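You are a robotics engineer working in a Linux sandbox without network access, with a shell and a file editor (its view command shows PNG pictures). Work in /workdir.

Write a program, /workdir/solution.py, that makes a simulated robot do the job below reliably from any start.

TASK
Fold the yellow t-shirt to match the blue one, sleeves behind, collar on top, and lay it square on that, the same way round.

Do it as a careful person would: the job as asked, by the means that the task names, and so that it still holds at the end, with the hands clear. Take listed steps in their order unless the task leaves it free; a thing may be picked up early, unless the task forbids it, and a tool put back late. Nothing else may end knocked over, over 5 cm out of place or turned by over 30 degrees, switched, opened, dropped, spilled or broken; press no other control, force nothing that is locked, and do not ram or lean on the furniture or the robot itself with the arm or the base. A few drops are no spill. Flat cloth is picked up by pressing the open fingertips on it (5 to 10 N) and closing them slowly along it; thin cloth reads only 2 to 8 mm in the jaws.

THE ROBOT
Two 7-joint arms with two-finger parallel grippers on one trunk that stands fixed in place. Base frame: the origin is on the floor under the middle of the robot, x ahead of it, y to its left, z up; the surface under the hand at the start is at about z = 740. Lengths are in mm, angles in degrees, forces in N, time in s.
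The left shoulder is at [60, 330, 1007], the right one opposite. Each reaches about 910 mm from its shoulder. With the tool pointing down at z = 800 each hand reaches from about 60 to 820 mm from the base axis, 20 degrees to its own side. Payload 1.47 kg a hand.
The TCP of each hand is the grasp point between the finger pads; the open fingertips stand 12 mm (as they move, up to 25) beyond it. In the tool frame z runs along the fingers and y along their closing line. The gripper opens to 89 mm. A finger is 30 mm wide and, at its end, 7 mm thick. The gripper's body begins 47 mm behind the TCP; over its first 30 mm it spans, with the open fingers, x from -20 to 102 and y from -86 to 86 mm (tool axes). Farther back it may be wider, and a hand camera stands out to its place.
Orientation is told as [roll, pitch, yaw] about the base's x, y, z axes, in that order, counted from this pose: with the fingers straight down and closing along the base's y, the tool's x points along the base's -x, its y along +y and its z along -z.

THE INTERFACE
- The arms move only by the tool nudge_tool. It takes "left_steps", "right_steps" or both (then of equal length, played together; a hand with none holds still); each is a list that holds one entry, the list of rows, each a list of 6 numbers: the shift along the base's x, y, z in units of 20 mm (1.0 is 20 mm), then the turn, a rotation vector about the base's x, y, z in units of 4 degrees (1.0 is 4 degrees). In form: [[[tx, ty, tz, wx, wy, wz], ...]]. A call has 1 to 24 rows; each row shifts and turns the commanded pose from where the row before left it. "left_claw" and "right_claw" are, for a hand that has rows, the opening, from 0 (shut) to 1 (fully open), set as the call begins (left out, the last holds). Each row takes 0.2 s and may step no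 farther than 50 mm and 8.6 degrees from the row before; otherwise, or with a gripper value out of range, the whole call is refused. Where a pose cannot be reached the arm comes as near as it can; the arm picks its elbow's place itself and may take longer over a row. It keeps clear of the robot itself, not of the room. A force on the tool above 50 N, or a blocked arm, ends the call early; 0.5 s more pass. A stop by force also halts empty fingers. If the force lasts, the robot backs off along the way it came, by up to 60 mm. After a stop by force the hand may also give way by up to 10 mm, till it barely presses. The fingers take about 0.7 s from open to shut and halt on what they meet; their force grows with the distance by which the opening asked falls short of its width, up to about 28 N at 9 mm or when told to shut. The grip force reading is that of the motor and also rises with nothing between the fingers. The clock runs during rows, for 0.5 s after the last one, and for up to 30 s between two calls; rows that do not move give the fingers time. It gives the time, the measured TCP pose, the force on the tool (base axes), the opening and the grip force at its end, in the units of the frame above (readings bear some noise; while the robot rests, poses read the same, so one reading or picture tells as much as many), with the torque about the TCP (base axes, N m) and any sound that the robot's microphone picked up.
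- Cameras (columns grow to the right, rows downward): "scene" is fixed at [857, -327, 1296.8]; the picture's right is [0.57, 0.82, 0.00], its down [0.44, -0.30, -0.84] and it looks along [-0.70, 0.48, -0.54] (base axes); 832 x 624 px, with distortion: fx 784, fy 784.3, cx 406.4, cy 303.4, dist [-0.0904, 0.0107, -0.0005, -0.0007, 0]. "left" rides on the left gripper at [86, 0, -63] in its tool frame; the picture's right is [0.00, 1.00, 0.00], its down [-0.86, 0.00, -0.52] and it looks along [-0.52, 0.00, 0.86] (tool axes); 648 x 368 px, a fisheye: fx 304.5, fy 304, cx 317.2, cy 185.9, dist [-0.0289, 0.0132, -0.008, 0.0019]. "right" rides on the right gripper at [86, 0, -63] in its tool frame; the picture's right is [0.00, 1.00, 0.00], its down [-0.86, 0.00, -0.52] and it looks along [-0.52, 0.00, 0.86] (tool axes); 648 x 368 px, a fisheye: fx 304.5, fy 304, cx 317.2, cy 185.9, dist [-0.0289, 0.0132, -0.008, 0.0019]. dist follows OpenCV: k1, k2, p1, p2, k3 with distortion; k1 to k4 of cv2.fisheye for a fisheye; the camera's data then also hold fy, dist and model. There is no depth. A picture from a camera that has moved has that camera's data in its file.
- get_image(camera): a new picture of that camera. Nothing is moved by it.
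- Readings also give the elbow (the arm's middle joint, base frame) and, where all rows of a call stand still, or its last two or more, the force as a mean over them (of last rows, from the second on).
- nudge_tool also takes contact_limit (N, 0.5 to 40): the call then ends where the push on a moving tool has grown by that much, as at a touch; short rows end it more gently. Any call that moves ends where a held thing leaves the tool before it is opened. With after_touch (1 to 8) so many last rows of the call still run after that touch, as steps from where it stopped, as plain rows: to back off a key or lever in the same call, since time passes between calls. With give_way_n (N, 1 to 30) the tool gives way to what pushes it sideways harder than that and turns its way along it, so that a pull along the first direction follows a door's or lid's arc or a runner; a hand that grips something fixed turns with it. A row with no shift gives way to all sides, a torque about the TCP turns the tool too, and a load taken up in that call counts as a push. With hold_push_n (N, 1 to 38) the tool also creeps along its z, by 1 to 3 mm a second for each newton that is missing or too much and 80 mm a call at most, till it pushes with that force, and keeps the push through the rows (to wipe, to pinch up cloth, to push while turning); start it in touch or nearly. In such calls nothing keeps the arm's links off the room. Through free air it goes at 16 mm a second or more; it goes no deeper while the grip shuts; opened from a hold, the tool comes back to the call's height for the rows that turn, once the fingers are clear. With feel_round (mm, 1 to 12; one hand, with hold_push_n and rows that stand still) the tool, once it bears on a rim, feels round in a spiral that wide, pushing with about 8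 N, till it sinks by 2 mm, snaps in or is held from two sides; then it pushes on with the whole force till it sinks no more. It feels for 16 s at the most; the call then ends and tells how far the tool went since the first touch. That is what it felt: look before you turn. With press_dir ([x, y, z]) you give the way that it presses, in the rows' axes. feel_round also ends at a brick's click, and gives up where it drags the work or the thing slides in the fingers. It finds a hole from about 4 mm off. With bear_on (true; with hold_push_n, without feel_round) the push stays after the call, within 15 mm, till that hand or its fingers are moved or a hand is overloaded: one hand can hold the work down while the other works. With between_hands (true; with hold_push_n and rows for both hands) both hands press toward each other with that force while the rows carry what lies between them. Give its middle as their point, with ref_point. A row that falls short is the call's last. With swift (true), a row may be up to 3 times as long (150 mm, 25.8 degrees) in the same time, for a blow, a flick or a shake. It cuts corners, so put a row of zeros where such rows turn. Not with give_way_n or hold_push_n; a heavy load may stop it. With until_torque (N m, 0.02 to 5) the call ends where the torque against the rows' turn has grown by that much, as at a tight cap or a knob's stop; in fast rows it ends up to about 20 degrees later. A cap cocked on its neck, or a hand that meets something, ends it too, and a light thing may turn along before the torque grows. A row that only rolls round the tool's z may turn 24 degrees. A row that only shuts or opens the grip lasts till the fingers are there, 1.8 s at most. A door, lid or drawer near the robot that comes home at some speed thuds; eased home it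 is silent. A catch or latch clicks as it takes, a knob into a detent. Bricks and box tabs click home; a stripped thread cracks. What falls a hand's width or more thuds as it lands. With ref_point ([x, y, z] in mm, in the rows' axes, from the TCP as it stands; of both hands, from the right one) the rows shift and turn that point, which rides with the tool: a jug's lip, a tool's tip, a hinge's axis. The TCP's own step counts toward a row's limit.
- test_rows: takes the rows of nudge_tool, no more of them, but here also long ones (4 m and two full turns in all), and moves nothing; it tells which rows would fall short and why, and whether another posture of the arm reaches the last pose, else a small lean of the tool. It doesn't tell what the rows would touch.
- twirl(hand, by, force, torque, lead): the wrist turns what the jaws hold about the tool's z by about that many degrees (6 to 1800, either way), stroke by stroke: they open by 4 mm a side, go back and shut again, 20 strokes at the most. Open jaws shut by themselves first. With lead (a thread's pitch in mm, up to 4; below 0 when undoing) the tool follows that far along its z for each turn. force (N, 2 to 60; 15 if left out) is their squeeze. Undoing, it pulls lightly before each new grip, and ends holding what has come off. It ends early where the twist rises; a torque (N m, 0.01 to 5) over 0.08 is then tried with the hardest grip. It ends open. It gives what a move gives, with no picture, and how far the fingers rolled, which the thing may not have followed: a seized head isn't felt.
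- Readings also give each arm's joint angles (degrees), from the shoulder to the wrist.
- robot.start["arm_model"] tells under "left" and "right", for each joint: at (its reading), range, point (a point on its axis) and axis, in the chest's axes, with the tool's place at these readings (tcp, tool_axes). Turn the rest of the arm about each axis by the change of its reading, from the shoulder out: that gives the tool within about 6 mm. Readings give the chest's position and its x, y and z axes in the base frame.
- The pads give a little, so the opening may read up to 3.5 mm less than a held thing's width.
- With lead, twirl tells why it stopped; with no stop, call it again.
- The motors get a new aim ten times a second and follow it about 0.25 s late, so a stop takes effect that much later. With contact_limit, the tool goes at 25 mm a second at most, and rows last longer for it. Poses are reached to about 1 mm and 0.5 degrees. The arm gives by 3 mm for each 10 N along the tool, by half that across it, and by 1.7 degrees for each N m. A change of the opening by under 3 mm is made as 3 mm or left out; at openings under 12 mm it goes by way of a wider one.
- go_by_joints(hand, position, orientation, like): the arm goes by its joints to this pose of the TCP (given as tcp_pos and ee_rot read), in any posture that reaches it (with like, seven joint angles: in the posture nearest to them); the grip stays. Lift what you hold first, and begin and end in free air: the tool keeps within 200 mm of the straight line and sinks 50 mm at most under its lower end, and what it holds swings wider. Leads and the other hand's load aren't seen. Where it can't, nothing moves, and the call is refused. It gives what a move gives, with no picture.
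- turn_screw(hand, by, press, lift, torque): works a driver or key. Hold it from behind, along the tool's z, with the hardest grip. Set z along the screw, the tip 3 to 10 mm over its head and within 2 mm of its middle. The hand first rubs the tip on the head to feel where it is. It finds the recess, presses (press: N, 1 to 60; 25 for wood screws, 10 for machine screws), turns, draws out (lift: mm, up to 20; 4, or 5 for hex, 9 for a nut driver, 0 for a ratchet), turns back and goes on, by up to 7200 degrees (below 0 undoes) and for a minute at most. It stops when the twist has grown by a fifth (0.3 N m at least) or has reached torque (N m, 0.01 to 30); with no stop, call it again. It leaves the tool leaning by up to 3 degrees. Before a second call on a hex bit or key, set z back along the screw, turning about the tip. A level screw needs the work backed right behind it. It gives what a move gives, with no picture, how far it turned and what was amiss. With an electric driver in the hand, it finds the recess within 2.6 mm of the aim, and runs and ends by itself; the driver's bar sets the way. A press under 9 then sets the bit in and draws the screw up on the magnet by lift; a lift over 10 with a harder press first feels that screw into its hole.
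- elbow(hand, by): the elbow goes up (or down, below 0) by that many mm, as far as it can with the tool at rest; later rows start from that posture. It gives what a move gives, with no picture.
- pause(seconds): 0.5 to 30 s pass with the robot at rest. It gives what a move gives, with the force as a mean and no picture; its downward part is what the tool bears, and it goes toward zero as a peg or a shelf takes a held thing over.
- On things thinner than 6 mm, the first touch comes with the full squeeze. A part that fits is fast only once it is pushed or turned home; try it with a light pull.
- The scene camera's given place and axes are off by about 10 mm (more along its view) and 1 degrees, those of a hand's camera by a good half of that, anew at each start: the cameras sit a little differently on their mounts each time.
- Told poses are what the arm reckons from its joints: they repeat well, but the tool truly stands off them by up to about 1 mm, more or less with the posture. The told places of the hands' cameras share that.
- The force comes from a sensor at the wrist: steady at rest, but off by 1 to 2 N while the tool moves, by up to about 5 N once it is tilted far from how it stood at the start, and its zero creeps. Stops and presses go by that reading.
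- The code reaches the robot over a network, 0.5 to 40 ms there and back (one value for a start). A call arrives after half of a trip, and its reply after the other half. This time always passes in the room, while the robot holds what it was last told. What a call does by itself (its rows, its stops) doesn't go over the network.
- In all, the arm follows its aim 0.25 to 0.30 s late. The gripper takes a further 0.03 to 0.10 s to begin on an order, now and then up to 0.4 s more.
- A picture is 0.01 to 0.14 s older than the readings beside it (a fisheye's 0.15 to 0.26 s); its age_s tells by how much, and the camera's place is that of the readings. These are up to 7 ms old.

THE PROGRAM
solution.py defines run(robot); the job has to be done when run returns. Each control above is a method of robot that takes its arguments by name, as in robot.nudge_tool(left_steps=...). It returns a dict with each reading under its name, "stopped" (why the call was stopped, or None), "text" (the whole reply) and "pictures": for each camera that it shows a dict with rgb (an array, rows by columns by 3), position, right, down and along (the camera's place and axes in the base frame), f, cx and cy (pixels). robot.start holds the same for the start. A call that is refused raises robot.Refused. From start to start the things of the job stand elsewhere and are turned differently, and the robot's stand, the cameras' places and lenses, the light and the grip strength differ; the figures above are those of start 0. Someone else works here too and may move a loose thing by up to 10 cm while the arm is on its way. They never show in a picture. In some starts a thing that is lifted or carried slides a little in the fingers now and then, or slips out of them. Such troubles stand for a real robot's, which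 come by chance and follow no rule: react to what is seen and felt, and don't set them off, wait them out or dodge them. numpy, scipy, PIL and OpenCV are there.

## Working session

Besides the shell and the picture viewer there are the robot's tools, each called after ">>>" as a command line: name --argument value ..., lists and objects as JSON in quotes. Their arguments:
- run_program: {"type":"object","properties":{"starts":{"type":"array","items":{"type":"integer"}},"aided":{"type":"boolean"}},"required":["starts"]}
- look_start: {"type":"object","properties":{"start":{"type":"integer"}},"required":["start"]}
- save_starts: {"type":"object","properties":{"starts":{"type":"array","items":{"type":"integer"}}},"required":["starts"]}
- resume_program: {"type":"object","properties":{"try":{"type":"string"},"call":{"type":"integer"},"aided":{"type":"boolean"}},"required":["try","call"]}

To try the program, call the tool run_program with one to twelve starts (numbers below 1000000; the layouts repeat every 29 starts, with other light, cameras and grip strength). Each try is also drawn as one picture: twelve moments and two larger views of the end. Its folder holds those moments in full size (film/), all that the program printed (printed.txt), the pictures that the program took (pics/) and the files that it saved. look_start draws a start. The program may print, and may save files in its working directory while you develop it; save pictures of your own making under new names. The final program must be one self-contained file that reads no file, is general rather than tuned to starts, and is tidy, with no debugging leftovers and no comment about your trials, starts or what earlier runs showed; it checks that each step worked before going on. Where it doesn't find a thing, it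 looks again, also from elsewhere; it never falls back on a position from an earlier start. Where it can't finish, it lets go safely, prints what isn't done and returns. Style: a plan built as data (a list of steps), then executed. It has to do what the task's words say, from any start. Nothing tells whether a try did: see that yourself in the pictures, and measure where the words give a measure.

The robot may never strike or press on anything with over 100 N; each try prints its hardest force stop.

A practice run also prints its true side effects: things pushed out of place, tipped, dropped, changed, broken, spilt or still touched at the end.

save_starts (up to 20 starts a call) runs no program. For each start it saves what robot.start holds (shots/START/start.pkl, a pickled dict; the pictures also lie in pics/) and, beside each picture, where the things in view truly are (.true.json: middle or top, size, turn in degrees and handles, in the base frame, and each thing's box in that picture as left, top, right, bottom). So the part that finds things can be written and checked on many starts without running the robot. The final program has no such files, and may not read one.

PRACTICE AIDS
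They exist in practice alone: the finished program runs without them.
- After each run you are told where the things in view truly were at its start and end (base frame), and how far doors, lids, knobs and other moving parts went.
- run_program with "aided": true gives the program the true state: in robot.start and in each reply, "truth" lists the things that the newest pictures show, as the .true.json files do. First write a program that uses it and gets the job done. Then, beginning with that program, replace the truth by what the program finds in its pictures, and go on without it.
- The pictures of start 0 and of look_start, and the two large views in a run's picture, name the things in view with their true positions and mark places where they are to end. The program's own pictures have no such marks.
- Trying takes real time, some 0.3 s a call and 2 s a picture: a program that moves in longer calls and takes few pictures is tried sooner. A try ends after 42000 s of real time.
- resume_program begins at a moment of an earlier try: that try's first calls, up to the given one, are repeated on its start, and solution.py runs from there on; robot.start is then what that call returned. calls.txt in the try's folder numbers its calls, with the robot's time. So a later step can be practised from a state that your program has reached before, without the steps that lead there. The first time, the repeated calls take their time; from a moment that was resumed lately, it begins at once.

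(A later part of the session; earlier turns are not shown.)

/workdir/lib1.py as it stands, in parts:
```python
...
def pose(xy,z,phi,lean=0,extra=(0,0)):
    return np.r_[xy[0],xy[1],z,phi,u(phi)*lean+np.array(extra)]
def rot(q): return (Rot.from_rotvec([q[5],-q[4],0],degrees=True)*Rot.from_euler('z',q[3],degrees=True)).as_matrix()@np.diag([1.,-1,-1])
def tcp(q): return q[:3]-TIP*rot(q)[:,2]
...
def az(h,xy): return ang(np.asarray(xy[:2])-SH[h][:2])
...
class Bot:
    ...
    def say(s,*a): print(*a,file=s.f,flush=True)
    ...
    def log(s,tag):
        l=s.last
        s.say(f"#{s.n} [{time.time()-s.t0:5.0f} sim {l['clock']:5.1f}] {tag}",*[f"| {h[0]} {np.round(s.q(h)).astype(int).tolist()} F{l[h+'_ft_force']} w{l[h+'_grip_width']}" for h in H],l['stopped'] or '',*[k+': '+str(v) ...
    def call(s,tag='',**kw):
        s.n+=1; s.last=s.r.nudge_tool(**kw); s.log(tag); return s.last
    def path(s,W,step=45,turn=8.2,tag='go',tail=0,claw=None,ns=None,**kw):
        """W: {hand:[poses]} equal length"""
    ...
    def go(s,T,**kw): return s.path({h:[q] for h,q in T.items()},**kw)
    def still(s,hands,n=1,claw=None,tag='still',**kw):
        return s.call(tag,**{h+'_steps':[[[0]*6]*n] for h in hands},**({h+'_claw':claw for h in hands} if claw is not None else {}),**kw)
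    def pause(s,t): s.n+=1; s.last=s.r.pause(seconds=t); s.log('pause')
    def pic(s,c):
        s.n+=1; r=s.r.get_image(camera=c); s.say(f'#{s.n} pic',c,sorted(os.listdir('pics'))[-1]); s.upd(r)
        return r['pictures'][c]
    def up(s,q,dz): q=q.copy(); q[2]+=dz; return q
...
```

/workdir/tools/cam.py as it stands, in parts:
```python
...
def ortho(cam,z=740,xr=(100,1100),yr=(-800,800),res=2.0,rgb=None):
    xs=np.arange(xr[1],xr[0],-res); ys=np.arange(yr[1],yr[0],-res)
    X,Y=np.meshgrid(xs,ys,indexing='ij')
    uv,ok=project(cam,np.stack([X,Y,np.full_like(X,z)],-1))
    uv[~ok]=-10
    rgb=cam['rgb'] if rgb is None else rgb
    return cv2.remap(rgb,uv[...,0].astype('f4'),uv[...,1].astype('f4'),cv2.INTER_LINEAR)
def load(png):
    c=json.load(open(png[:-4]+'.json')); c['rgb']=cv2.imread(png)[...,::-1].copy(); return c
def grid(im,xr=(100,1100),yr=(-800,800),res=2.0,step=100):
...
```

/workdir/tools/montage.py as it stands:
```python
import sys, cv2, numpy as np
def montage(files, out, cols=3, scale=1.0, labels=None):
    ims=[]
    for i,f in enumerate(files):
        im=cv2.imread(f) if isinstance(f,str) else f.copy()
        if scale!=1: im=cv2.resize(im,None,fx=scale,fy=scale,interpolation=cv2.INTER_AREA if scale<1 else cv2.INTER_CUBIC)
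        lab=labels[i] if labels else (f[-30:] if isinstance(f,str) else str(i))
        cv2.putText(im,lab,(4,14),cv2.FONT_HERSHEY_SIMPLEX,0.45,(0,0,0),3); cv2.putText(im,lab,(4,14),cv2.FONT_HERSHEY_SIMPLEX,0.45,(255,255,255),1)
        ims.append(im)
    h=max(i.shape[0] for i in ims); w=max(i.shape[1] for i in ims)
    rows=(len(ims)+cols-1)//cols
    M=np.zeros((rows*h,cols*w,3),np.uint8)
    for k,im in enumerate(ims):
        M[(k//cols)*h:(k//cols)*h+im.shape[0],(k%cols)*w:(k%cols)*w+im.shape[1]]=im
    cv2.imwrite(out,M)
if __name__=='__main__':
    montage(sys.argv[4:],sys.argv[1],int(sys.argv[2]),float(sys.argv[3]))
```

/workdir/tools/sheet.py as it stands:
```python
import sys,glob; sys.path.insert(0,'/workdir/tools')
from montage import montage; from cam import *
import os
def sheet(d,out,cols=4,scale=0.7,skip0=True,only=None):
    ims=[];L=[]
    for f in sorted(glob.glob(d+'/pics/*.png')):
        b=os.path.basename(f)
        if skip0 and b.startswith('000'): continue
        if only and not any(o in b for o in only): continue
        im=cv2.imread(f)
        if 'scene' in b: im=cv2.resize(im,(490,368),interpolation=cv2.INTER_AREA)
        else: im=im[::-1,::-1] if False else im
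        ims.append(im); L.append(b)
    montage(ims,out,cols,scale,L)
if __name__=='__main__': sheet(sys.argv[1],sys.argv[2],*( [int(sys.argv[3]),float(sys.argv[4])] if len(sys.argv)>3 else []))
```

View /workdir/view/o.jpg

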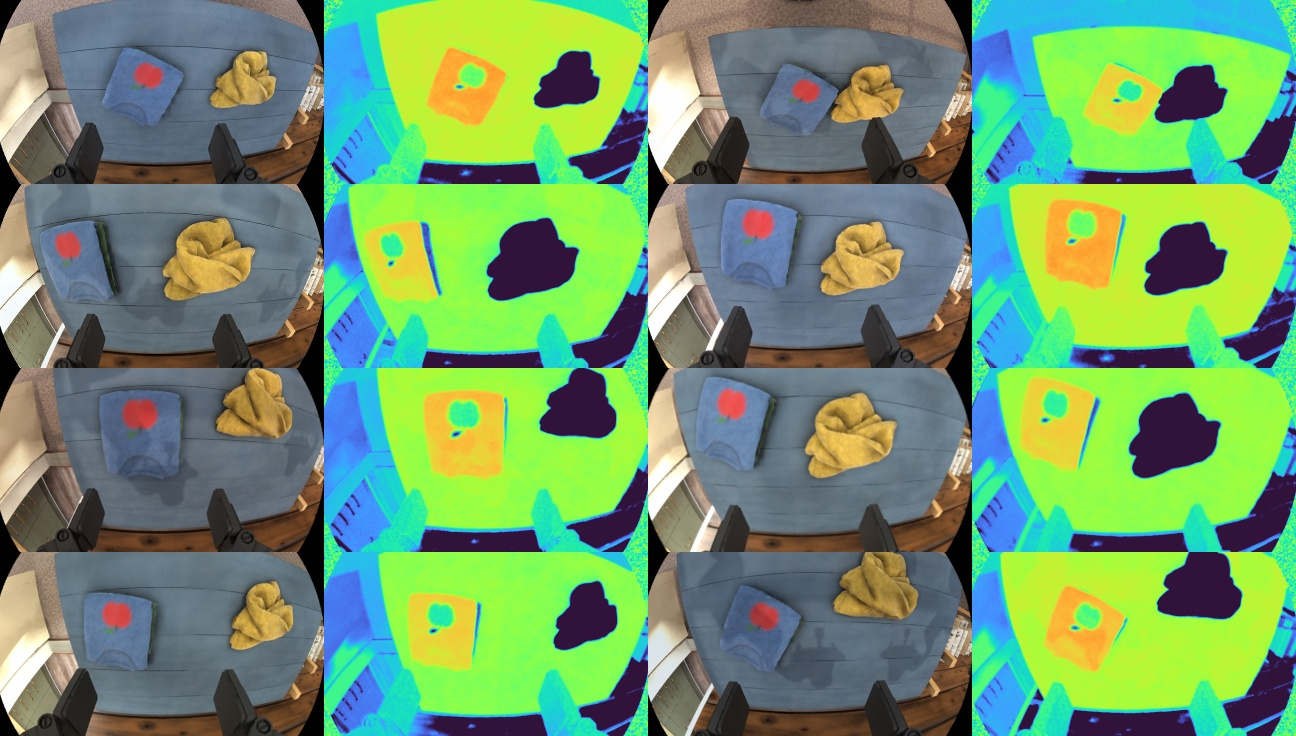

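```bash
cd /workdir && cat > lib2.py <<'E'
from lib1 import *
class B2(Bot):
    def __init__(s,robot):
        if 'left_tcp_pos' not in robot.start: robot.start.update(robot.pause(seconds=0.5))
        super().__init__(robot)
    def homeq(s,h):
        y=560 if h=='left' else -560; return pose((520,y),1000,az(h,(520,y)))
    def home(s,hands=H):
        for h in hands:
            q=s.homeq(h); a=q[3]
            e=Rot.from_matrix(rot(q)@np.diag([-1.,1,-1])).as_euler('xyz',degrees=True)
            s.n+=1; s.last=s.r.go_by_joints(hand=h,position=tcp(q).tolist(),orientation=e.tolist(),like=[-a if h=='left' else a,15,0,90,0,75,0]); s.phi[h]=a; s.log('home'); s.say('   ',s.last[h+'_joint angles'])
    def pinch(s,T,opening=0.35,force=7,top=16,shift=None):
        s.path({h:[s.up(q,130),s.up(q,top+25),s.up(q,top)] for h,q in T.items()},claw={h:opening for h in T},tag='over')
        for i in range(3):
            s.still(T,3,hold_push_n=force,press_dir=[0,0,-1],tag='press')
            if min(s.last[h+'_ft_force'][2] for h in T)>2.5: break
        rows={h:[[0]*6]*2 if shift is None else [[shift[0]/40,shift[1]/40,0,0,0,0]]*2+[[0]*6] for h in T}
        s.call('shut',**{h+'_steps':[rows[h]] for h in T},**{h+'_claw':0 for h in T},hold_push_n=force,press_dir=[0,0,-1])
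    def top(s,c=(500,150),z=1100):
        s.go({'left':pose((c[0],c[1]+170),z,-90,42),'right':pose((c[0],c[1]-170),z,90,42)},claw={'left':1,'right':1},tag='survey',tail=1)
        return s.pic('left'),s.pic('right')
E
cat > solution.py <<'E'
import sys,os; sys.path.insert(0,'/workdir')
from lib2 import *
def run(robot):
    b=B2(robot); b.home()
    # wipe hem
    P=lambda x,z:{'left':pose((x,265),z,-90,10),'right':pose((x,45),z,90,10)}
    W=[P(385,880),P(385,790),P(385,754)]
    b.path({h:[w[h] for w in W] for h in H},claw={h:.3 for h in H},tag='over')
    W=[P(275,752),P(265,800),P(300,900)]
    b.path({h:[w[h] for w in W] for h in H},step=22,tag='wipe')
    b.top()
    # left flap, one hand
    b.go({'right':pose((330,-60),930,55,65),'left':pose((520,320),950,0)},tag='cam',tail=1)
    g=pose((520,298),740,2)
    b.pinch({'left':g}); b.pic('right')
    b.path({'left':[pose((520,280),790,2),pose((521,245),815,2)]},step=22,tag='raise'); b.pic('right')
    b.path({'left':[pose((522,215),790,2),pose((522,200),760,2)]},step=22,tag='lower'); b.pic('right')
    b.still(['left'],1,claw=.35,tag='open'); b.pic('right')
    b.path({'left':[pose((523,160),762,2),pose((523,150),860,2)]},step=22,tag='wipe'); b.pic('right')
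    b.top()
    # right flap, two hands
    b.path({'left':[pose((400,250),1000,-60),pose((320,12),900,-0)],'right':[pose((600,-150),1000,30),pose((575,5),900,0)]},tag='near')
    b.pinch({'left':pose((320,8),740,2),'right':pose((575,8),740,2)})
    f=lambda w,z:{'left':pose((320,8+w*1.15),z,2),'right':pose((575,8+w*1.2),z,2)}
    W=[f(18,778),f(48,792),f(78,778),f(93,758)]
    b.path({h:[w[h] for w in W] for h in H},step=22,tag='fold'); b.pic('scene')
    b.still(H,1,claw=.35,tag='open')
    W=[f(125,760),f(130,880)]
    b.path({h:[w[h] for w in W] for h in H},step=22,tag='wipe')
    b.path({'left':[pose((380,330),1000,-30)],'right':[pose((600,-100),1000,30)]},tag='apart')
    b.top()
E
python3 - <<'E'
import re
s=open('/workdir/tools/fake.py').read()
if 'go_by_joints' not in s:
    s=s.replace("    def pause(s","""    def go_by_joints(s,hand,position,orientation,like=None):
        s.st=dict(s.st); s.st[hand+'_tcp_pos']=list(position); s.st[hand+'_ee_rot']=list(orientation); s.st[hand+'_joint angles']=list(like); s.st['clock']+=3; return s.st
    def test_rows(s,**kw): return {'text':'every row is in reach','every row is in reach':''}
    def pause(s""")
    open('/workdir/tools/fake.py','w').write(s)
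E
python3 tools/fake.py 9 && cut -c1-170 /tmp/fake/x_start9/log.txt | grep -v ' T ' | tail -12
```

```text
9 54
#28 [    0 sim  41.0] press | l [320, 8, 756, 2, 0, 0] F[0.0, 0.0, 0.0] w31.15 | r [575, 8, 756, 2, 0, 0] F[0.0, 0.0, 0.0] w31.15 
#29 [    0 sim  42.2] press | l [320, 8, 756, 2, 0, 0] F[0.0, 0.0, 0.0] w31.15 | r [575, 8, 756, 2, 0, 0] F[0.0, 0.0, 0.0] w31.15 
#30 [    0 sim  43.4] press | l [320, 8, 756, 2, 0, 0] F[0.0, 0.0, 0.0] w31.15 | r [575, 8, 756, 2, 0, 0] F[0.0, 0.0, 0.0] w31.15 
#31 [    0 sim  44.4] shut | l [320, 8, 756, 2, 0, 0] F[0.0, 0.0, 0.0] w3 | r [575, 8, 756, 2, 0, 0] F[0.0, 0.0, 0.0] w3 
#32 [    0 sim  46.6] fold | l [320, 115, 758, 2, 0, 0] F[0.0, 0.0, 0.0] w3 | r [575, 120, 758, 2, 0, 0] F[0.0, 0.0, 0.0] w3 
#33 pic scene a
#34 [    0 sim  47.4] open | l [320, 115, 758, 2, 0, 0] F[0.0, 0.0, 0.0] w31.15 | r [575, 120, 758, 2, 0, 0] F[0.0, 0.0, 0.0] w31.15 
#35 [    0 sim  49.6] wipe | l [320, 158, 880, 2, 0, 0] F[0.0, 0.0, 0.0] w31.15 | r [575, 164, 880, 2, 0, 0] F[0.0, 0.0, 0.0] w31.15 
#36 [    0 sim  51.6] apart | l [380, 330, 1000, -30, 0, 0] F[0.0, 0.0, 0.0] w31.15 | r [600, -100, 1000, 30, 0, 0] F[0.0, 0.0, 0.0] w31.15 
#37 [    0 sim  54.2] survey | l [500, 320, 1100, -90, 0, -42] F[0.0, 0.0, 0.0] w89 | r [500, -20, 1100, 90, 0, 42] F[0.0, 0.0, 0.0] w89 
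#38 pic left a
#39 pic right a
```

>>> resume_program --try "006_start9" --call 47 --aided true

```text
start 9: the program ran to its end; ended at 143 s after 37 calls; force stops 0; side effects: none; picture: runs/008_start9/film.png
truly, at the start (base frame, mm): yellow t-shirt middle [498.0, 78.0, 766.0], its own corners (two of the hem, then the upper outer ends) [[517.0, 75.0, 741.0], [472.0, 124.0, 741.0], [443.0, 155.0, 745.0], [578.0, 20.0, 741.0]], the middle of its top edge [474.0, 190.0, 741.0], 24% lying open; folded blue t-shirt middle [465.0, -253.0, 771.0], turned -98.0 degrees; folded green t-shirt middle [474.0, -257.0, 750.0], turned -100.0 degrees
truly, at the end (base frame, mm): yellow t-shirt middle [500.0, 162.0, 750.0], its own corners (two of the hem, then the upper outer ends) [[281.0, 132.0, 762.0], [335.0, 294.0, 747.0], [511.0, 261.0, 752.0], [552.0, 136.0, 748.0]], the middle of its top edge [703.0, 175.0, 742.0], 55% lying open; folded blue t-shirt middle [465.0, -253.0, 771.0], turned -98.0 degrees; folded green t-shirt middle [474.0, -257.0, 750.0], turned -100.0 degrees
```

```bash
cd /workdir && cut -c1-210 runs/008_start9/log.txt | awk '!/^      T/ || !seen[$0]++' && python3 tools/sheet.py runs/008_start9 view/s.jpg 3 0.75
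```

```text
      T {'own_corners': [[327.0, 1.0, 755.0], [319.0, 307.0, 758.0], [549.0, 300.0, 741.0], [551.0, -2.0, 741.0]], 'neck': [706.0, 169.0, 742.0], 'lies_open': 0.81, 'top_z': 777.0}
#1 [    4 sim  85.7] home | l [520, 561, 1000, 26, 0, 0] F[0.2, 0.5, 0.0] w88.7 | r [559, -59, 1170, 90, 0, 55] F[-0.6, 0.3, 0.9] w88.7 
    [-23.8, 7.0, -3.0, 99.1, 0.4, 73.8, -0.6]
#2 [    9 sim  89.9] home | l [520, 560, 1000, 26, 0, 0] F[0.0, 0.4, 0.1] w88.7 | r [520, -561, 1000, -27, 0, 0] F[-0.4, 0.7, 0.7] w88.7 
    [-26.1, 6.9, -0.6, 99.2, 0.2, 73.8, -0.2]
#3 [   15 sim  94.2] over | l [385, 265, 754, -90, 0, -10] F[0.1, 0.5, 0.1] w26.8 | r [384, 46, 754, 90, 0, 10] F[0.0, 0.5, 0.4] w26.8 
#4 [   41 sim  97.4] wipe | l [300, 265, 900, -90, 0, -10] F[0.2, 0.5, -0.5] w26.8 | r [301, 44, 900, 90, 0, 10] F[0.0, 0.4, 0.2] w26.8 
#5 [   43 sim  99.6] survey | l [500, 320, 1100, -90, 0, -42] F[-0.4, 0.1, -0.3] w88.7 | r [500, -20, 1100, 90, 0, 42] F[-0.7, 0.4, 0.4] w88.3 
#6 pic left 069_left.png
      T {'own_corners': [[282.0, 3.0, 754.0], [291.0, 311.0, 746.0], [549.0, 300.0, 741.0], [551.0, -2.0, 741.0]], 'neck': [706.0, 169.0, 742.0], 'lies_open': 0.85, 'top_z': 777.0}
#7 pic right 070_right.png
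#8 [   49 sim 103.1] cam | l [521, 319, 950, 0, 0, 0] F[-0.1, 0.4, 0.0] w88.7 | r [330, -60, 930, 55, 37, 53] F[-0.4, 1.3, 0.9] w88.7 
#9 [   55 sim 104.7] over | l [520, 298, 757, 2, 0, 0] F[-0.3, 0.4, 0.7] w30.8 | r [330, -60, 930, 55, 37, 53] F[-0.5, 0.6, 1.0] w88.7 
#10 [   74 sim 105.9] press | l [520, 298, 749, 2, 0, 0] F[0.2, 0.5, 1.7] w30.8 | r [330, -60, 930, 55, 37, 53] F[-0.5, 0.5, 1.0] w88.7 
#11 [   99 sim 107.1] press | l [521, 298, 747, 2, 1, 0] F[0.0, 0.4, 5.7] w30.8 | r [330, -60, 930, 55, 37, 53] F[-0.5, 0.7, 1.1] w88.7 
#12 [  144 sim 108.9] shut | l [522, 297, 747, 2, 1, 0] F[-0.1, -1.1, 6.9] w4.0 | r [330, -60, 930, 55, 37, 53] F[-0.4, 0.6, 1.0] w88.7 
#13 pic right 077_right.png
      T {'own_corners': [[283.0, 5.0, 754.0], [295.0, 313.0, 746.0], [553.0, 307.0, 741.0], [551.0, -2.0, 741.0]], 'neck': [703.0, 174.0, 742.0], 'lies_open': 0.84, 'top_z': 777.0}
#14 [  174 sim 110.5] raise | l [519, 246, 811, 2, 0, 0] F[-0.2, 0.5, -0.7] w4.0 | r [330, -60, 930, 55, 37, 53] F[-0.5, 0.4, 1.0] w88.3 
#15 pic right 079_right.png
      T {'own_corners': [[282.0, 6.0, 754.0], [319.0, 311.0, 747.0], [522.0, 269.0, 761.0], [551.0, -2.0, 741.0]], 'neck': [702.0, 175.0, 742.0], 'lies_open': 0.76, 'top_z': 827.0}
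#16 [  200 sim 112.0] lower | l [523, 200, 761, 2, 0, 0] F[-0.1, 0.4, 0.1] w4.0 | r [330, -60, 930, 55, 37, 53] F[-0.4, 0.4, 0.9] w88.7 
#17 pic right 082_right.png
      T {'own_corners': [[282.0, 6.0, 754.0], [333.0, 308.0, 747.0], [521.0, 259.0, 758.0], [551.0, -2.0, 741.0]], 'neck': [703.0, 175.0, 742.0], 'lies_open': 0.73, 'top_z': 778.0}
#18 [  221 sim 113.2] open | l [523, 200, 761, 2, 0, 0] F[-0.1, 0.5, -0.1] w31.2 | r [330, -60, 930, 55, 37, 53] F[-0.4, 0.5, 0.9] w88.7 
#19 pic right 084_right.png
      T {'own_corners': [[282.0, 6.0, 754.0], [331.0, 308.0, 747.0], [519.0, 268.0, 757.0], [551.0, -2.0, 741.0]], 'neck': [702.0, 175.0, 742.0], 'lies_open': 0.74, 'top_z': 780.0}
#20 [  247 sim 115.2] wipe | l [522, 149, 860, 2, 0, 0] F[0.0, 0.2, -0.1] w31.2 | r [330, -60, 930, 55, 37, 53] F[-0.4, 0.5, 1.1] w88.7 
#21 pic right 086_right.png
      T {'own_corners': [[282.0, 6.0, 754.0], [346.0, 301.0, 747.0], [514.0, 258.0, 756.0], [551.0, -2.0, 741.0]], 'neck': [703.0, 175.0, 742.0], 'lies_open': 0.71, 'top_z': 778.0}
#22 [  251 sim 118.7] survey | l [500, 321, 1100, -90, 0, -42] F[-0.1, 0.2, 0.0] w88.7 | r [501, -20, 1100, 90, 0, 42] F[-0.4, 0.4, 0.6] w88.7 
#23 pic left 089_left.png
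#24 pic right 090_right.png
#25 [  258 sim 122.7] near | l [320, 11, 900, 0, 0, 0] F[-0.1, 0.7, 0.4] w88.7 | r [575, 5, 900, 0, 0, 0] F[-0.1, 0.1, 0.5] w88.3 
#26 [  265 sim 124.1] over | l [319, 8, 756, 2, 0, 0] F[0.0, 0.6, 0.0] w30.8 | r [575, 8, 757, 2, 0, 0] F[-0.4, 0.7, 0.6] w30.8 
#27 [  278 sim 125.3] press | l [319, 9, 747, 2, 0, 0] F[-0.2, 0.6, -0.2] w30.8 | r [574, 8, 747, 2, 0, 0] F[-0.2, 0.5, 0.7] w30.8 
#28 [  294 sim 126.5] press | l [320, 8, 743, 2, 0, 0] F[-1.9, 2.6, 12.2] w31.5 | r [575, 10, 743, 2, 0, 0] F[-1.6, -0.1, 6.4] w30.8 
#29 [  385 sim 132.3] shut | l [321, 8, 743, 2, 0, 0] F[-0.9, 1.3, 6.9] w2.1 | r [576, 10, 744, 2, 0, 0] F[-0.4, 0.4, 6.9] w4.0 
#30 [  420 sim 134.5] fold | l [318, 116, 755, 2, 0, 0] F[-0.3, 0.6, -0.1] w2.1 | r [574, 118, 754, 2, 0, 0] F[-0.1, 0.1, 1.0] w4.0 
#31 pic scene 099_scene.png
      T {'own_corners': [[281.0, 122.0, 767.0], [335.0, 294.0, 747.0], [511.0, 261.0, 752.0], [548.0, 117.0, 758.0]], 'neck': [704.0, 176.0, 742.0], 'lies_open': 0.55, 'top_z': 779.0}
#32 [  435 sim 135.5] open | l [318, 116, 755, 2, 0, 0] F[-0.2, 0.4, -0.2] w31.2 | r [574, 118, 753, 2, 0, 0] F[-0.5, 0.3, 0.6] w30.8 
#33 [  451 sim 137.7] wipe | l [320, 158, 880, 2, 0, 0] F[-0.3, 0.7, 0.2] w31.2 | r [573, 162, 869, 2, 0, 0] F[-0.5, 0.4, 0.2] w31.2  right hand out of reach, approached as far as the arm can: row 8 (row 8: the
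#34 [  454 sim 140.1] apart | l [381, 331, 1000, -30, 0, 0] F[-0.1, 0.1, -0.5] w31.2 | r [600, -101, 1001, 30, 0, 0] F[-0.2, 0.8, 0.7] w31.2 
#35 [  456 sim 142.7] survey | l [500, 320, 1100, -90, 0, -42] F[-0.6, 0.4, -0.1] w88.7 | r [501, -20, 1099, 90, 0, 42] F[0.2, 0.3, 0.5] w88.7 
#36 pic left 105_left.png
      T {'own_corners': [[281.0, 132.0, 762.0], [335.0, 294.0, 747.0], [511.0, 261.0, 752.0], [552.0, 136.0, 748.0]], 'neck': [703.0, 175.0, 742.0], 'lies_open': 0.55, 'top_z': 778.0}
#37 pic right 106_right.png
```

View /workdir/view/s.jpg

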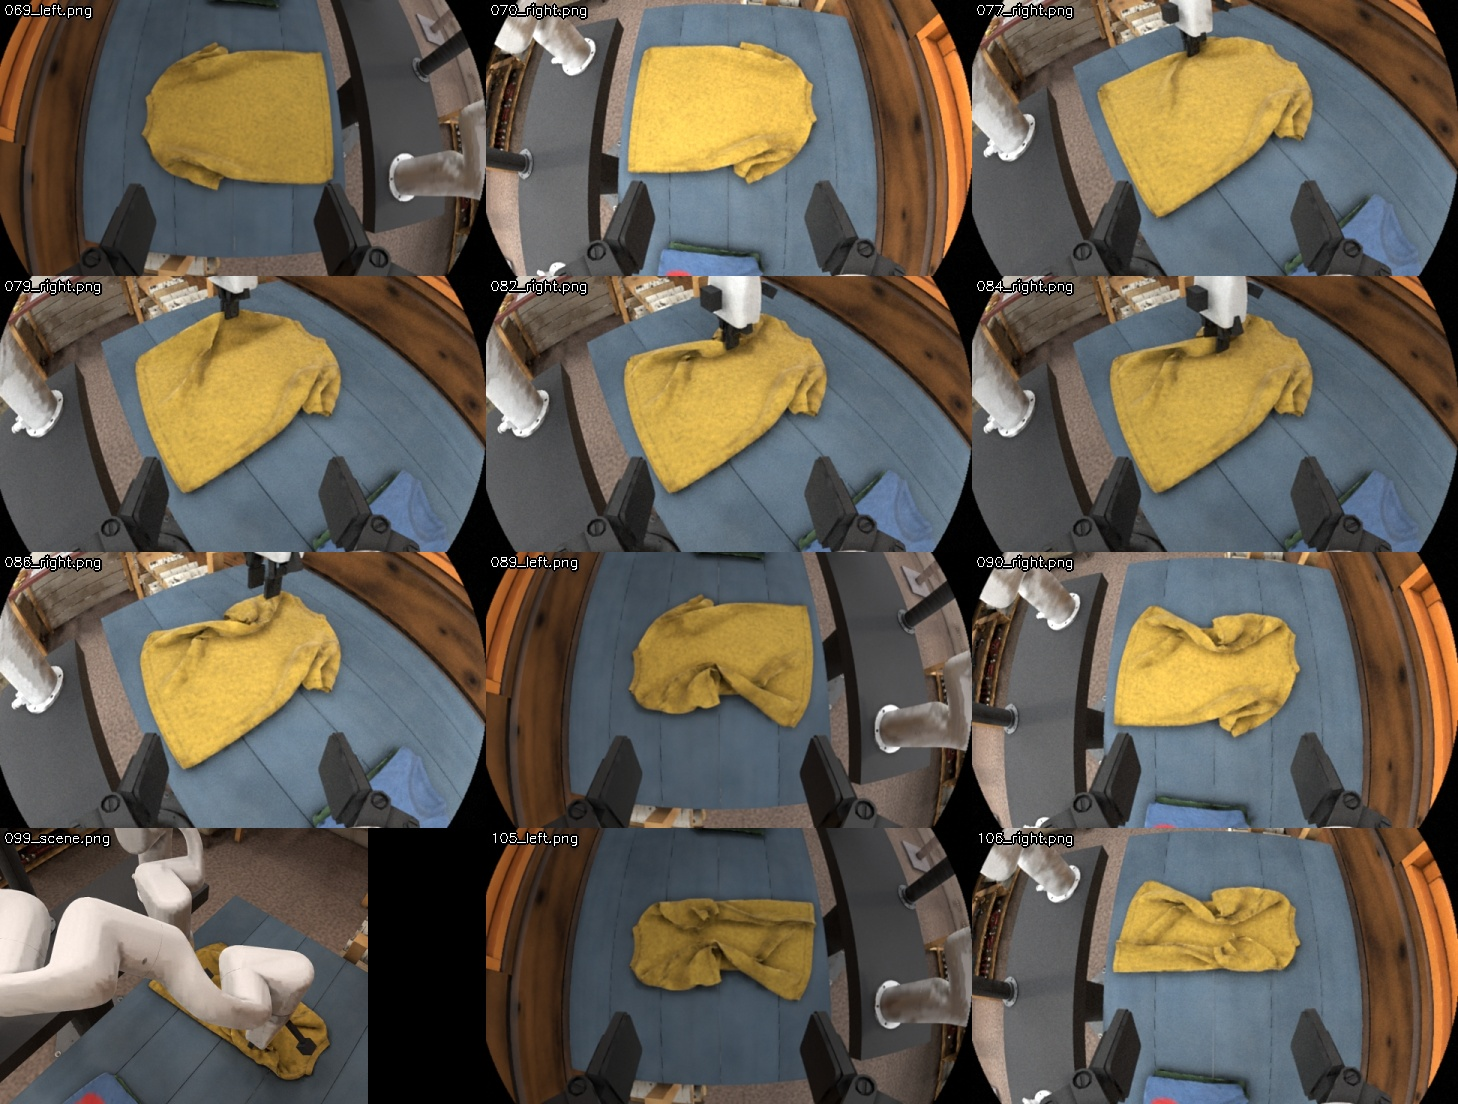

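```bash
cd /workdir
cat > tools/top.py <<'E'
import sys,re; sys.path.insert(0,'/workdir/tools')
from montage import montage; from cam import *
# usage: top.py OUT z xc yc half files...
out=sys.argv[1]; z,xc,yc,hf=map(float,sys.argv[2:6]); ims=[]
for f in sys.argv[6:]:
    xr=(int(xc-hf),int(xc+hf)); yr=(int(yc-hf),int(yc+hf)); res=hf/220
    ims.append(grid(ortho(load(f),z,xr,yr,res)[...,::-1].copy(),xr,yr,res,50))
montage(ims,out,3,1,[f.split('/')[-1] for f in sys.argv[6:]])
E
cat > solution.py <<'E'
import sys,os; sys.path.insert(0,'/workdir')
from lib2 import *
def run(robot):
    b=B2(robot); b.home()
    def both(W,**k): b.path({h:[w[h] for w in W] for h in W[0]},**k)
    P=lambda x,z:{'left':pose((x,265),z,-90,10),'right':pose((x,45),z,90,10)}
    both([P(385,880),P(385,790),P(385,754)],claw={h:.3 for h in H},tag='over')
    both([P(275,752),P(265,800),P(300,900)],step=22,tag='wipe')
    # right flap
    b.path({'left':[pose((400,250),1000,-60),pose((320,12),900,-0)],'right':[pose((600,-150),1000,30),pose((575,5),900,0)]},tag='near')
    b.pinch({'left':pose((310,8),740,2),'right':pose((575,8),740,2)},top=10)
    f=lambda w,z:{'left':pose((310,8+w*1.15),z,2),'right':pose((575,8+w*1.25),z,2)}
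    both([f(18,778),f(48,792),f(78,778),f(93,758)],step=22,tag='fold')
    b.still(H,1,claw=.35,tag='open')
    both([f(122,760),f(125,850)],step=22,tag='wipe')
    b.path({'left':[pose((330,300),930,0),pose((570,400),950,0),pose((570,330),900,0)],'right':[pose((575,0),900,0),pose((380,0),950,20),pose((310,280),900,0)]},tag='swap')
    b.pinch({'right':pose((305,303),740,2),'left':pose((568,318),740,2)},top=10)
    f=lambda w,z:{'right':pose((305,303-w*1.15),z,2),'left':pose((570,318-w*1.25),z,2)}
    both([f(18,778),f(48,792),f(78,778),f(93,758)],step=22,tag='fold')
    b.still(H,1,claw=.35,tag='open')
    both([f(122,760),f(125,850)],step=22,tag='wipe')
    b.path({'left':[pose((570,350),1000,-30)],'right':[pose((400,-50),1000,30)]},tag='apart')
    b.top()
    # collar over, one hand
    b.go({'right':pose((400,-130),930,70,65),'left':pose((690,172),950,-90)},tag='cam',tail=1)
    b.pinch({'left':pose((698,172),740,-88)},top=10); b.pic('right')
    f=lambda x,z:pose((x,160+(x-300)*.03),z,-88)
    b.path({'left':[f(670,800),f(600,880),f(500,920)]},step=30,tag='raise'); b.pic('right')
    b.path({'left':[f(400,885),f(330,820),f(295,772)]},step=30,tag='lower'); b.pic('right')
    b.still(['left'],1,claw=.35,tag='open')
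    b.path({'left':[f(262,772),f(260,860)]},step=22,tag='wipe'); b.pic('right')
    b.top((420,160),1050)
    # carry by fold end
    b.go({'left':pose((520,420),1000,0),'right':pose((505,165),950,90)},tag='near')
    b.pinch({'right':pose((495,165),740,92)},opening=.45,top=30)
    b.go({'left':pose((420,380),950,-80,70)},tag='cam')
    b.path({'right':[pose((480,165),830,92),pose((420,162),960,92),pose((420,150),1040,92)]},step=30,tag='lift'); b.pic('left')
    c=np.array([457.,-252]); d=u(-8)
    f=lambda s,z:pose(c+d*s,z,-98)
    b.path({'right':[pose((520,-50),1040,0),f(170,1030)],'left':[pose((450,200),950,-80,70),pose((430,50),930,-85,70)]},tag='turn',tail=2); b.pic('left')
    b.path({'right':[f(120,1000),f(20,930)]},step=25,tag='lay'); b.pic('left')
    b.path({'right':[f(-60,850),f(-100,800)]},step=25,tag='lay'); b.pic('left')
    b.still(['right'],1,claw=.45,tag='open'); b.pic('left')
    b.path({'right':[f(-140,802),f(-145,900)]},step=22,tag='wipe'); b.pic('left')
    b.go({'right':pose((400,-252),1020,0,31)},claw={'right':1},tail=1); b.pic('right')
E
python3 tools/fake.py 9
```

```text
9 83
```

>>> resume_program --try "006_start9" --call 47 --aided true

```text
start 9: the program ran to its end; ended at 187 s after 60 calls; force stops 0; side effects: none; picture: runs/009_start9/film.png
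truly, at the start (base frame, mm): yellow t-shirt middle [498.0, 78.0, 766.0], its own corners (two of the hem, then the upper outer ends) [[517.0, 75.0, 741.0], [472.0, 124.0, 741.0], [443.0, 155.0, 745.0], [578.0, 20.0, 741.0]], the middle of its top edge [474.0, 190.0, 741.0], 24% lying open; folded blue t-shirt middle [465.0, -253.0, 771.0], turned -98.0 degrees; folded green t-shirt middle [474.0, -257.0, 750.0], turned -100.0 degrees
truly, at the end (base frame, mm): yellow t-shirt middle [471.0, -251.0, 796.0], its own corners (two of the hem, then the upper outer ends) [[602.0, -244.0, 782.0], [569.0, -278.0, 783.0], [472.0, -306.0, 785.0], [531.0, -176.0, 783.0]], the middle of its top edge [540.0, -283.0, 810.0], 29% lying open; folded blue t-shirt middle [464.0, -253.0, 771.0], turned -98.0 degrees; folded green t-shirt middle [474.0, -257.0, 750.0], turned -100.0 degrees
```

```bash
cd /workdir && cut -c1-200 runs/009_start9/log.txt | awk '!/^      T/ || !seen[$0]++' | grep -v ' pic ' && python3 tools/sheet.py runs/009_start9 view/s.jpg 3 0.75
```

```text
      T {'own_corners': [[327.0, 1.0, 755.0], [319.0, 307.0, 758.0], [549.0, 300.0, 741.0], [551.0, -2.0, 741.0]], 'neck': [706.0, 169.0, 742.0], 'lies_open': 0.81, 'top_z': 777.0}
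#1 [    3 sim  85.7] home | l [520, 560, 1000, 27, 0, 0] F[0.1, 0.4, 0.3] w88.7 | r [559, -59, 1170, 90, 0, 55] F[-0.4, 0.1, 0.6] w88.7 
    [-24.5, 6.9, -2.1, 99.2, 0.2, 73.7, 0.0]
#2 [    8 sim  89.8] home | l [520, 560, 1000, 27, 0, 0] F[0.0, 0.2, 0.0] w88.7 | r [520, -560, 1000, -27, 0, 0] F[-0.4, 0.7, 0.6] w88.7 
    [-24.4, 7.1, -2.4, 99.0, 0.5, 73.9, -0.1]
#3 [   13 sim  94.2] over | l [385, 265, 754, -90, 0, -10] F[0.1, 0.5, 0.1] w26.8 | r [385, 46, 754, 90, 0, 10] F[-0.1, 0.5, 0.6] w26.8 
#4 [   35 sim  97.4] wipe | l [299, 265, 900, -90, 0, -10] F[0.1, 0.3, -0.6] w26.8 | r [301, 44, 901, 90, 0, 10] F[0.2, 0.7, 0.2] w26.8 
#5 [   38 sim 101.4] near | l [321, 11, 900, 0, 0, 0] F[0.2, 0.3, 0.2] w26.8 | r [575, 6, 900, 0, 0, 0] F[-0.1, 0.1, 0.7] w26.8 
#6 [   44 sim 103.0] over | l [310, 8, 749, 2, 0, 0] F[-0.1, 0.5, 0.0] w30.8 | r [575, 7, 749, 2, 0, 0] F[-0.2, 0.4, 0.8] w30.8 
#7 [   56 sim 104.2] press | l [311, 8, 743, 2, 0, 0] F[-0.8, 0.6, 3.9] w31.2 | r [575, 8, 744, 2, 0, 0] F[-1.1, -0.1, 4.9] w30.8 
#8 [   83 sim 106.0] shut | l [312, 8, 743, 2, 0, 0] F[-0.1, 2.3, 7.5] w2.5 | r [575, 9, 744, 3, 0, 0] F[-1.0, 1.3, 5.8] w3.2 
#9 [  116 sim 108.2] fold | l [309, 115, 756, 2, 0, 0] F[0.2, 0.6, -0.1] w2.5 | r [574, 123, 754, 2, 0, 0] F[-0.2, 0.2, 0.8] w3.2 
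#10 [  130 sim 109.2] open | l [309, 115, 756, 2, 0, 0] F[0.3, 0.7, -0.3] w31.2 | r [574, 123, 754, 2, 0, 0] F[-0.3, 0.6, 0.5] w31.2 
#11 [  147 sim 111.3] wipe | l [309, 152, 850, 2, 0, 0] F[-0.2, 0.6, -0.2] w31.2 | r [575, 164, 850, 2, 0, 0] F[-0.2, 0.0, 0.5] w31.2 
#12 [  152 sim 116.3] swap | l [571, 330, 900, 0, 0, 0] F[0.0, 0.2, 0.1] w31.2 | r [311, 279, 901, 0, 0, 0] F[-0.2, 0.0, 0.2] w31.2 
#13 [  160 sim 118.1] over | l [568, 318, 749, 2, 0, 0] F[-0.3, 0.6, 0.3] w31.2 | r [305, 303, 749, 2, 0, 0] F[-0.2, 0.1, -0.1] w31.2 
#14 [  174 sim 119.3] press | l [568, 317, 743, 2, 0, 0] F[-0.9, 0.6, 3.6] w31.2 | r [305, 303, 743, 2, 0, 0] F[-0.6, -0.4, 3.8] w31.5 
#15 [  203 sim 121.1] shut | l [569, 317, 743, 2, 0, 0] F[-1.7, 0.1, 6.8] w2.9 | r [306, 304, 742, 2, 0, 0] F[-0.6, -1.3, 7.1] w2.9 
#16 [  251 sim 124.1] fold | l [569, 202, 754, 2, 0, 0] F[0.0, 0.4, 0.4] w2.9 | r [304, 196, 752, 2, 0, 0] F[0.2, 0.3, 1.0] w2.9 
#17 [  269 sim 125.3] open | l [569, 202, 753, 2, 0, 0] F[0.1, 0.1, 0.4] w30.8 | r [304, 196, 752, 2, 0, 0] F[0.0, 0.3, 0.6] w30.8 
#18 [  285 sim 127.3] wipe | l [570, 161, 851, 2, 0, 0] F[-0.3, 0.6, -0.2] w30.8 | r [305, 159, 851, 2, 0, 0] F[-0.2, 0.3, 0.0] w30.8 
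#19 [  287 sim 129.5] apart | l [569, 351, 1000, -30, 0, 0] F[0.0, 0.2, -0.1] w30.8 | r [401, -50, 1000, 30, 0, 0] F[-0.1, 0.4, 0.1] w30.8 
#20 [  290 sim 132.1] survey | l [501, 319, 1100, -90, 0, -42] F[-0.7, 0.1, -0.2] w88.3 | r [501, -20, 1099, 90, 0, 42] F[-0.4, 0.5, 0.7] w88.7 
      T {'own_corners': [[278.0, 126.0, 754.0], [290.0, 185.0, 750.0], [545.0, 207.0, 756.0], [541.0, 135.0, 755.0]], 'neck': [701.0, 164.0, 742.0], 'lies_open': 0.54, 'top_z': 782.0}
#23 [  295 sim 134.4] cam | l [690, 172, 949, -90, 0, 0] F[-0.4, 0.4, 0.0] w88.3 | r [400, -130, 931, 70, 22, 61] F[-0.4, 0.6, 1.2] w88.7 
#24 [  299 sim 136.2] over | l [698, 171, 750, -88, 0, 0] F[-0.2, 0.2, 0.4] w31.2 | r [399, -130, 931, 70, 22, 61] F[-0.7, 0.6, 0.8] w88.7 
#25 [  308 sim 137.3] press | l [698, 172, 743, -88, 0, 0] F[-0.4, 1.0, 2.4] w31.5 | r [399, -130, 931, 70, 22, 61] F[-0.8, 0.7, 0.9] w88.7 
#26 [  321 sim 138.5] press | l [699, 172, 742, -88, 0, 0] F[-1.8, 0.8, 7.0] w31.5 | r [399, -130, 931, 70, 22, 61] F[-0.8, 0.6, 1.0] w88.7 
#27 [  338 sim 139.9] shut | l [699, 171, 742, -88, 0, 0] F[-1.3, 0.5, 6.9] w2.1 | r [399, -130, 931, 70, 22, 61] F[-0.8, 0.5, 0.8] w88.7 
      T {'own_corners': [[283.0, 125.0, 754.0], [294.0, 186.0, 750.0], [549.0, 206.0, 756.0], [545.0, 137.0, 755.0]], 'neck': [698.0, 163.0, 742.0], 'lies_open': 0.52, 'top_z': 784.0}
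#29 [  395 sim 142.9] raise | l [499, 168, 916, -88, 0, 0] F[0.2, 0.9, -0.3] w1.5 | r [399, -130, 931, 70, 22, 61] F[-0.4, 0.3, 0.8] w88.7 
      T {'own_corners': [[283.0, 125.0, 754.0], [294.0, 186.0, 750.0], [525.0, 211.0, 771.0], [520.0, 134.0, 754.0]], 'neck': [498.0, 159.0, 914.0], 'lies_open': 0.35, 'top_z': 922.0}
#31 [  451 sim 145.5] lower | l [295, 160, 772, -88, 0, 0] F[0.3, 0.8, -0.2] w1.5 | r [399, -130, 931, 70, 22, 61] F[-0.2, 0.2, 1.1] w88.7 
      T {'own_corners': [[283.0, 125.0, 754.0], [294.0, 185.0, 749.0], [443.0, 205.0, 767.0], [463.0, 144.0, 763.0]], 'neck': [294.0, 151.0, 770.0], 'lies_open': 0.28, 'top_z': 800.0}
#33 [  470 sim 146.8] open | l [295, 160, 772, -88, 0, 0] F[0.0, 0.7, 0.0] w30.8 | r [399, -130, 931, 70, 22, 61] F[-0.3, 0.3, 0.8] w88.7 
#34 [  472 sim 148.8] wipe | l [260, 159, 860, -88, 0, 0] F[-0.2, 0.6, 0.0] w30.8 | r [399, -130, 931, 70, 22, 61] F[-0.3, 0.8, 0.7] w88.7 
      T {'own_corners': [[282.0, 126.0, 753.0], [294.0, 185.0, 748.0], [447.0, 206.0, 767.0], [468.0, 142.0, 764.0]], 'neck': [295.0, 154.0, 748.0], 'lies_open': 0.28, 'top_z': 798.0}
#36 [  475 sim 151.1] survey | l [420, 330, 1050, -90, 0, -42] F[-0.1, 0.4, 0.0] w88.7 | r [421, -9, 1049, 90, 0, 42] F[-0.4, 0.4, 0.6] w88.7 
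#39 [  480 sim 155.2] near | l [521, 420, 1000, 0, 0, 0] F[-0.2, 0.4, 0.0] w88.7 | r [505, 164, 951, 90, 0, 0] F[0.0, 0.1, 0.2] w88.7 
#40 [  485 sim 156.8] over | l [521, 420, 1000, 0, 0, 0] F[-0.3, 0.4, 0.0] w88.7 | r [495, 165, 771, 92, 0, 0] F[-0.2, 0.6, 0.9] w39.5 
#41 [  500 sim 158.0] press | l [521, 420, 1000, 0, 0, 0] F[-0.3, 0.3, 0.1] w88.7 | r [495, 165, 761, 92, 0, 0] F[-0.5, 0.3, 0.9] w39.5 
#42 [  516 sim 159.2] press | l [521, 420, 1000, 0, 0, 0] F[-0.3, 0.4, 0.0] w88.7 | r [495, 165, 752, 92, 0, 0] F[-0.3, 0.4, 1.0] w39.5 
#43 [  533 sim 160.4] press | l [521, 420, 1000, 0, 0, 0] F[-0.2, 0.4, 0.0] w88.7 | r [495, 165, 747, 92, 0, 0] F[-0.5, -0.3, 2.2] w39.5 
#44 [  562 sim 162.4] shut | l [521, 420, 1000, 0, 0, 0] F[-0.3, 0.4, -0.1] w88.7 | r [496, 166, 745, 92, 0, 0] F[-0.9, -0.9, 7.5] w3.2 
#45 [  603 sim 165.7] cam | l [420, 380, 950, -80, 12, -69] F[-0.6, 0.2, -0.2] w88.7 | r [496, 166, 745, 92, 0, 0] F[-0.5, -0.7, 7.2] w3.2 
#46 [  638 sim 168.5] lift | l [420, 380, 950, -80, 12, -69] F[-0.4, 0.3, 0.1] w88.7 | r [419, 149, 1035, 92, 0, 0] F[0.3, 0.4, -0.4] w3.2 
      T {'own_corners': [[424.0, 133.0, 767.0], [458.0, 148.0, 791.0], [460.0, 193.0, 865.0], [428.0, 43.0, 818.0]], 'neck': [380.0, 161.0, 847.0], 'lies_open': 0.15, 'top_z': 1048.0}
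#48 [  691 sim 173.9] turn | l [430, 50, 930, -85, 6, -70] F[-0.4, 0.2, -0.2] w88.7 | r [626, -276, 1031, -98, 0, 0] F[0.0, -0.1, -0.5] w3.2 
#49 [  699 sim 174.9] turn | l [430, 50, 930, -85, 6, -70] F[-0.5, 0.1, 0.1] w88.7 | r [626, -275, 1031, -98, 0, 0] F[-0.2, 0.1, -0.5] w3.2 
      T {'own_corners': [[625.0, -263.0, 762.0], [591.0, -274.0, 784.0], [571.0, -311.0, 854.0], [602.0, -185.0, 810.0]], 'neck': [661.0, -291.0, 840.0], 'lies_open': 0.14, 'top_z': 1043.0}
#51 [  723 sim 177.2] lay | l [430, 50, 930, -85, 6, -70] F[-0.5, 0.1, 0.1] w88.7 | r [476, -255, 930, -98, 0, 0] F[0.2, 0.2, 0.4] w3.2 
      T {'own_corners': [[612.0, -246.0, 742.0], [580.0, -279.0, 761.0], [485.0, -309.0, 788.0], [558.0, -186.0, 782.0]], 'neck': [596.0, -283.0, 797.0], 'lies_open': 0.21, 'top_z': 942.0}
#53 [  751 sim 179.4] lay | l [430, 50, 930, -85, 6, -70] F[-0.6, -0.1, -0.1] w88.7 | r [358, -238, 801, -98, 0, 0] F[0.7, 0.5, 0.3] w3.2 
      T {'own_corners': [[602.0, -243.0, 784.0], [569.0, -278.0, 783.0], [472.0, -306.0, 785.0], [532.0, -176.0, 782.0]], 'neck': [538.0, -282.0, 815.0], 'lies_open': 0.29, 'top_z': 837.0}
#55 [  766 sim 180.6] open | l [430, 50, 930, -85, 6, -70] F[-0.7, -0.1, 0.0] w88.7 | r [358, -238, 801, -98, 0, 0] F[-0.1, 0.5, 0.1] w40.1 
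      T {'own_corners': [[602.0, -244.0, 781.0], [569.0, -278.0, 783.0], [472.0, -306.0, 785.0], [531.0, -176.0, 783.0]], 'neck': [540.0, -283.0, 810.0], 'lies_open': 0.29, 'top_z': 835.0}
#57 [  780 sim 183.5] wipe | l [430, 50, 930, -85, 6, -70] F[-0.6, 0.0, 0.0] w88.7 | r [313, -232, 899, -98, 0, 0] F[-0.1, 0.3, 0.4] w40.1 
      T {'own_corners': [[602.0, -244.0, 782.0], [569.0, -278.0, 783.0], [472.0, -306.0, 785.0], [531.0, -176.0, 783.0]], 'neck': [540.0, -283.0, 810.0], 'lies_open': 0.29, 'top_z': 835.0}
#59 [  784 sim 186.9] go | l [430, 50, 930, -85, 6, -70] F[-1.0, -0.2, -0.2] w88.7 | r [400, -252, 1021, 0, 31, 0] F[0.2, 0.5, 0.0] w88.7 
```

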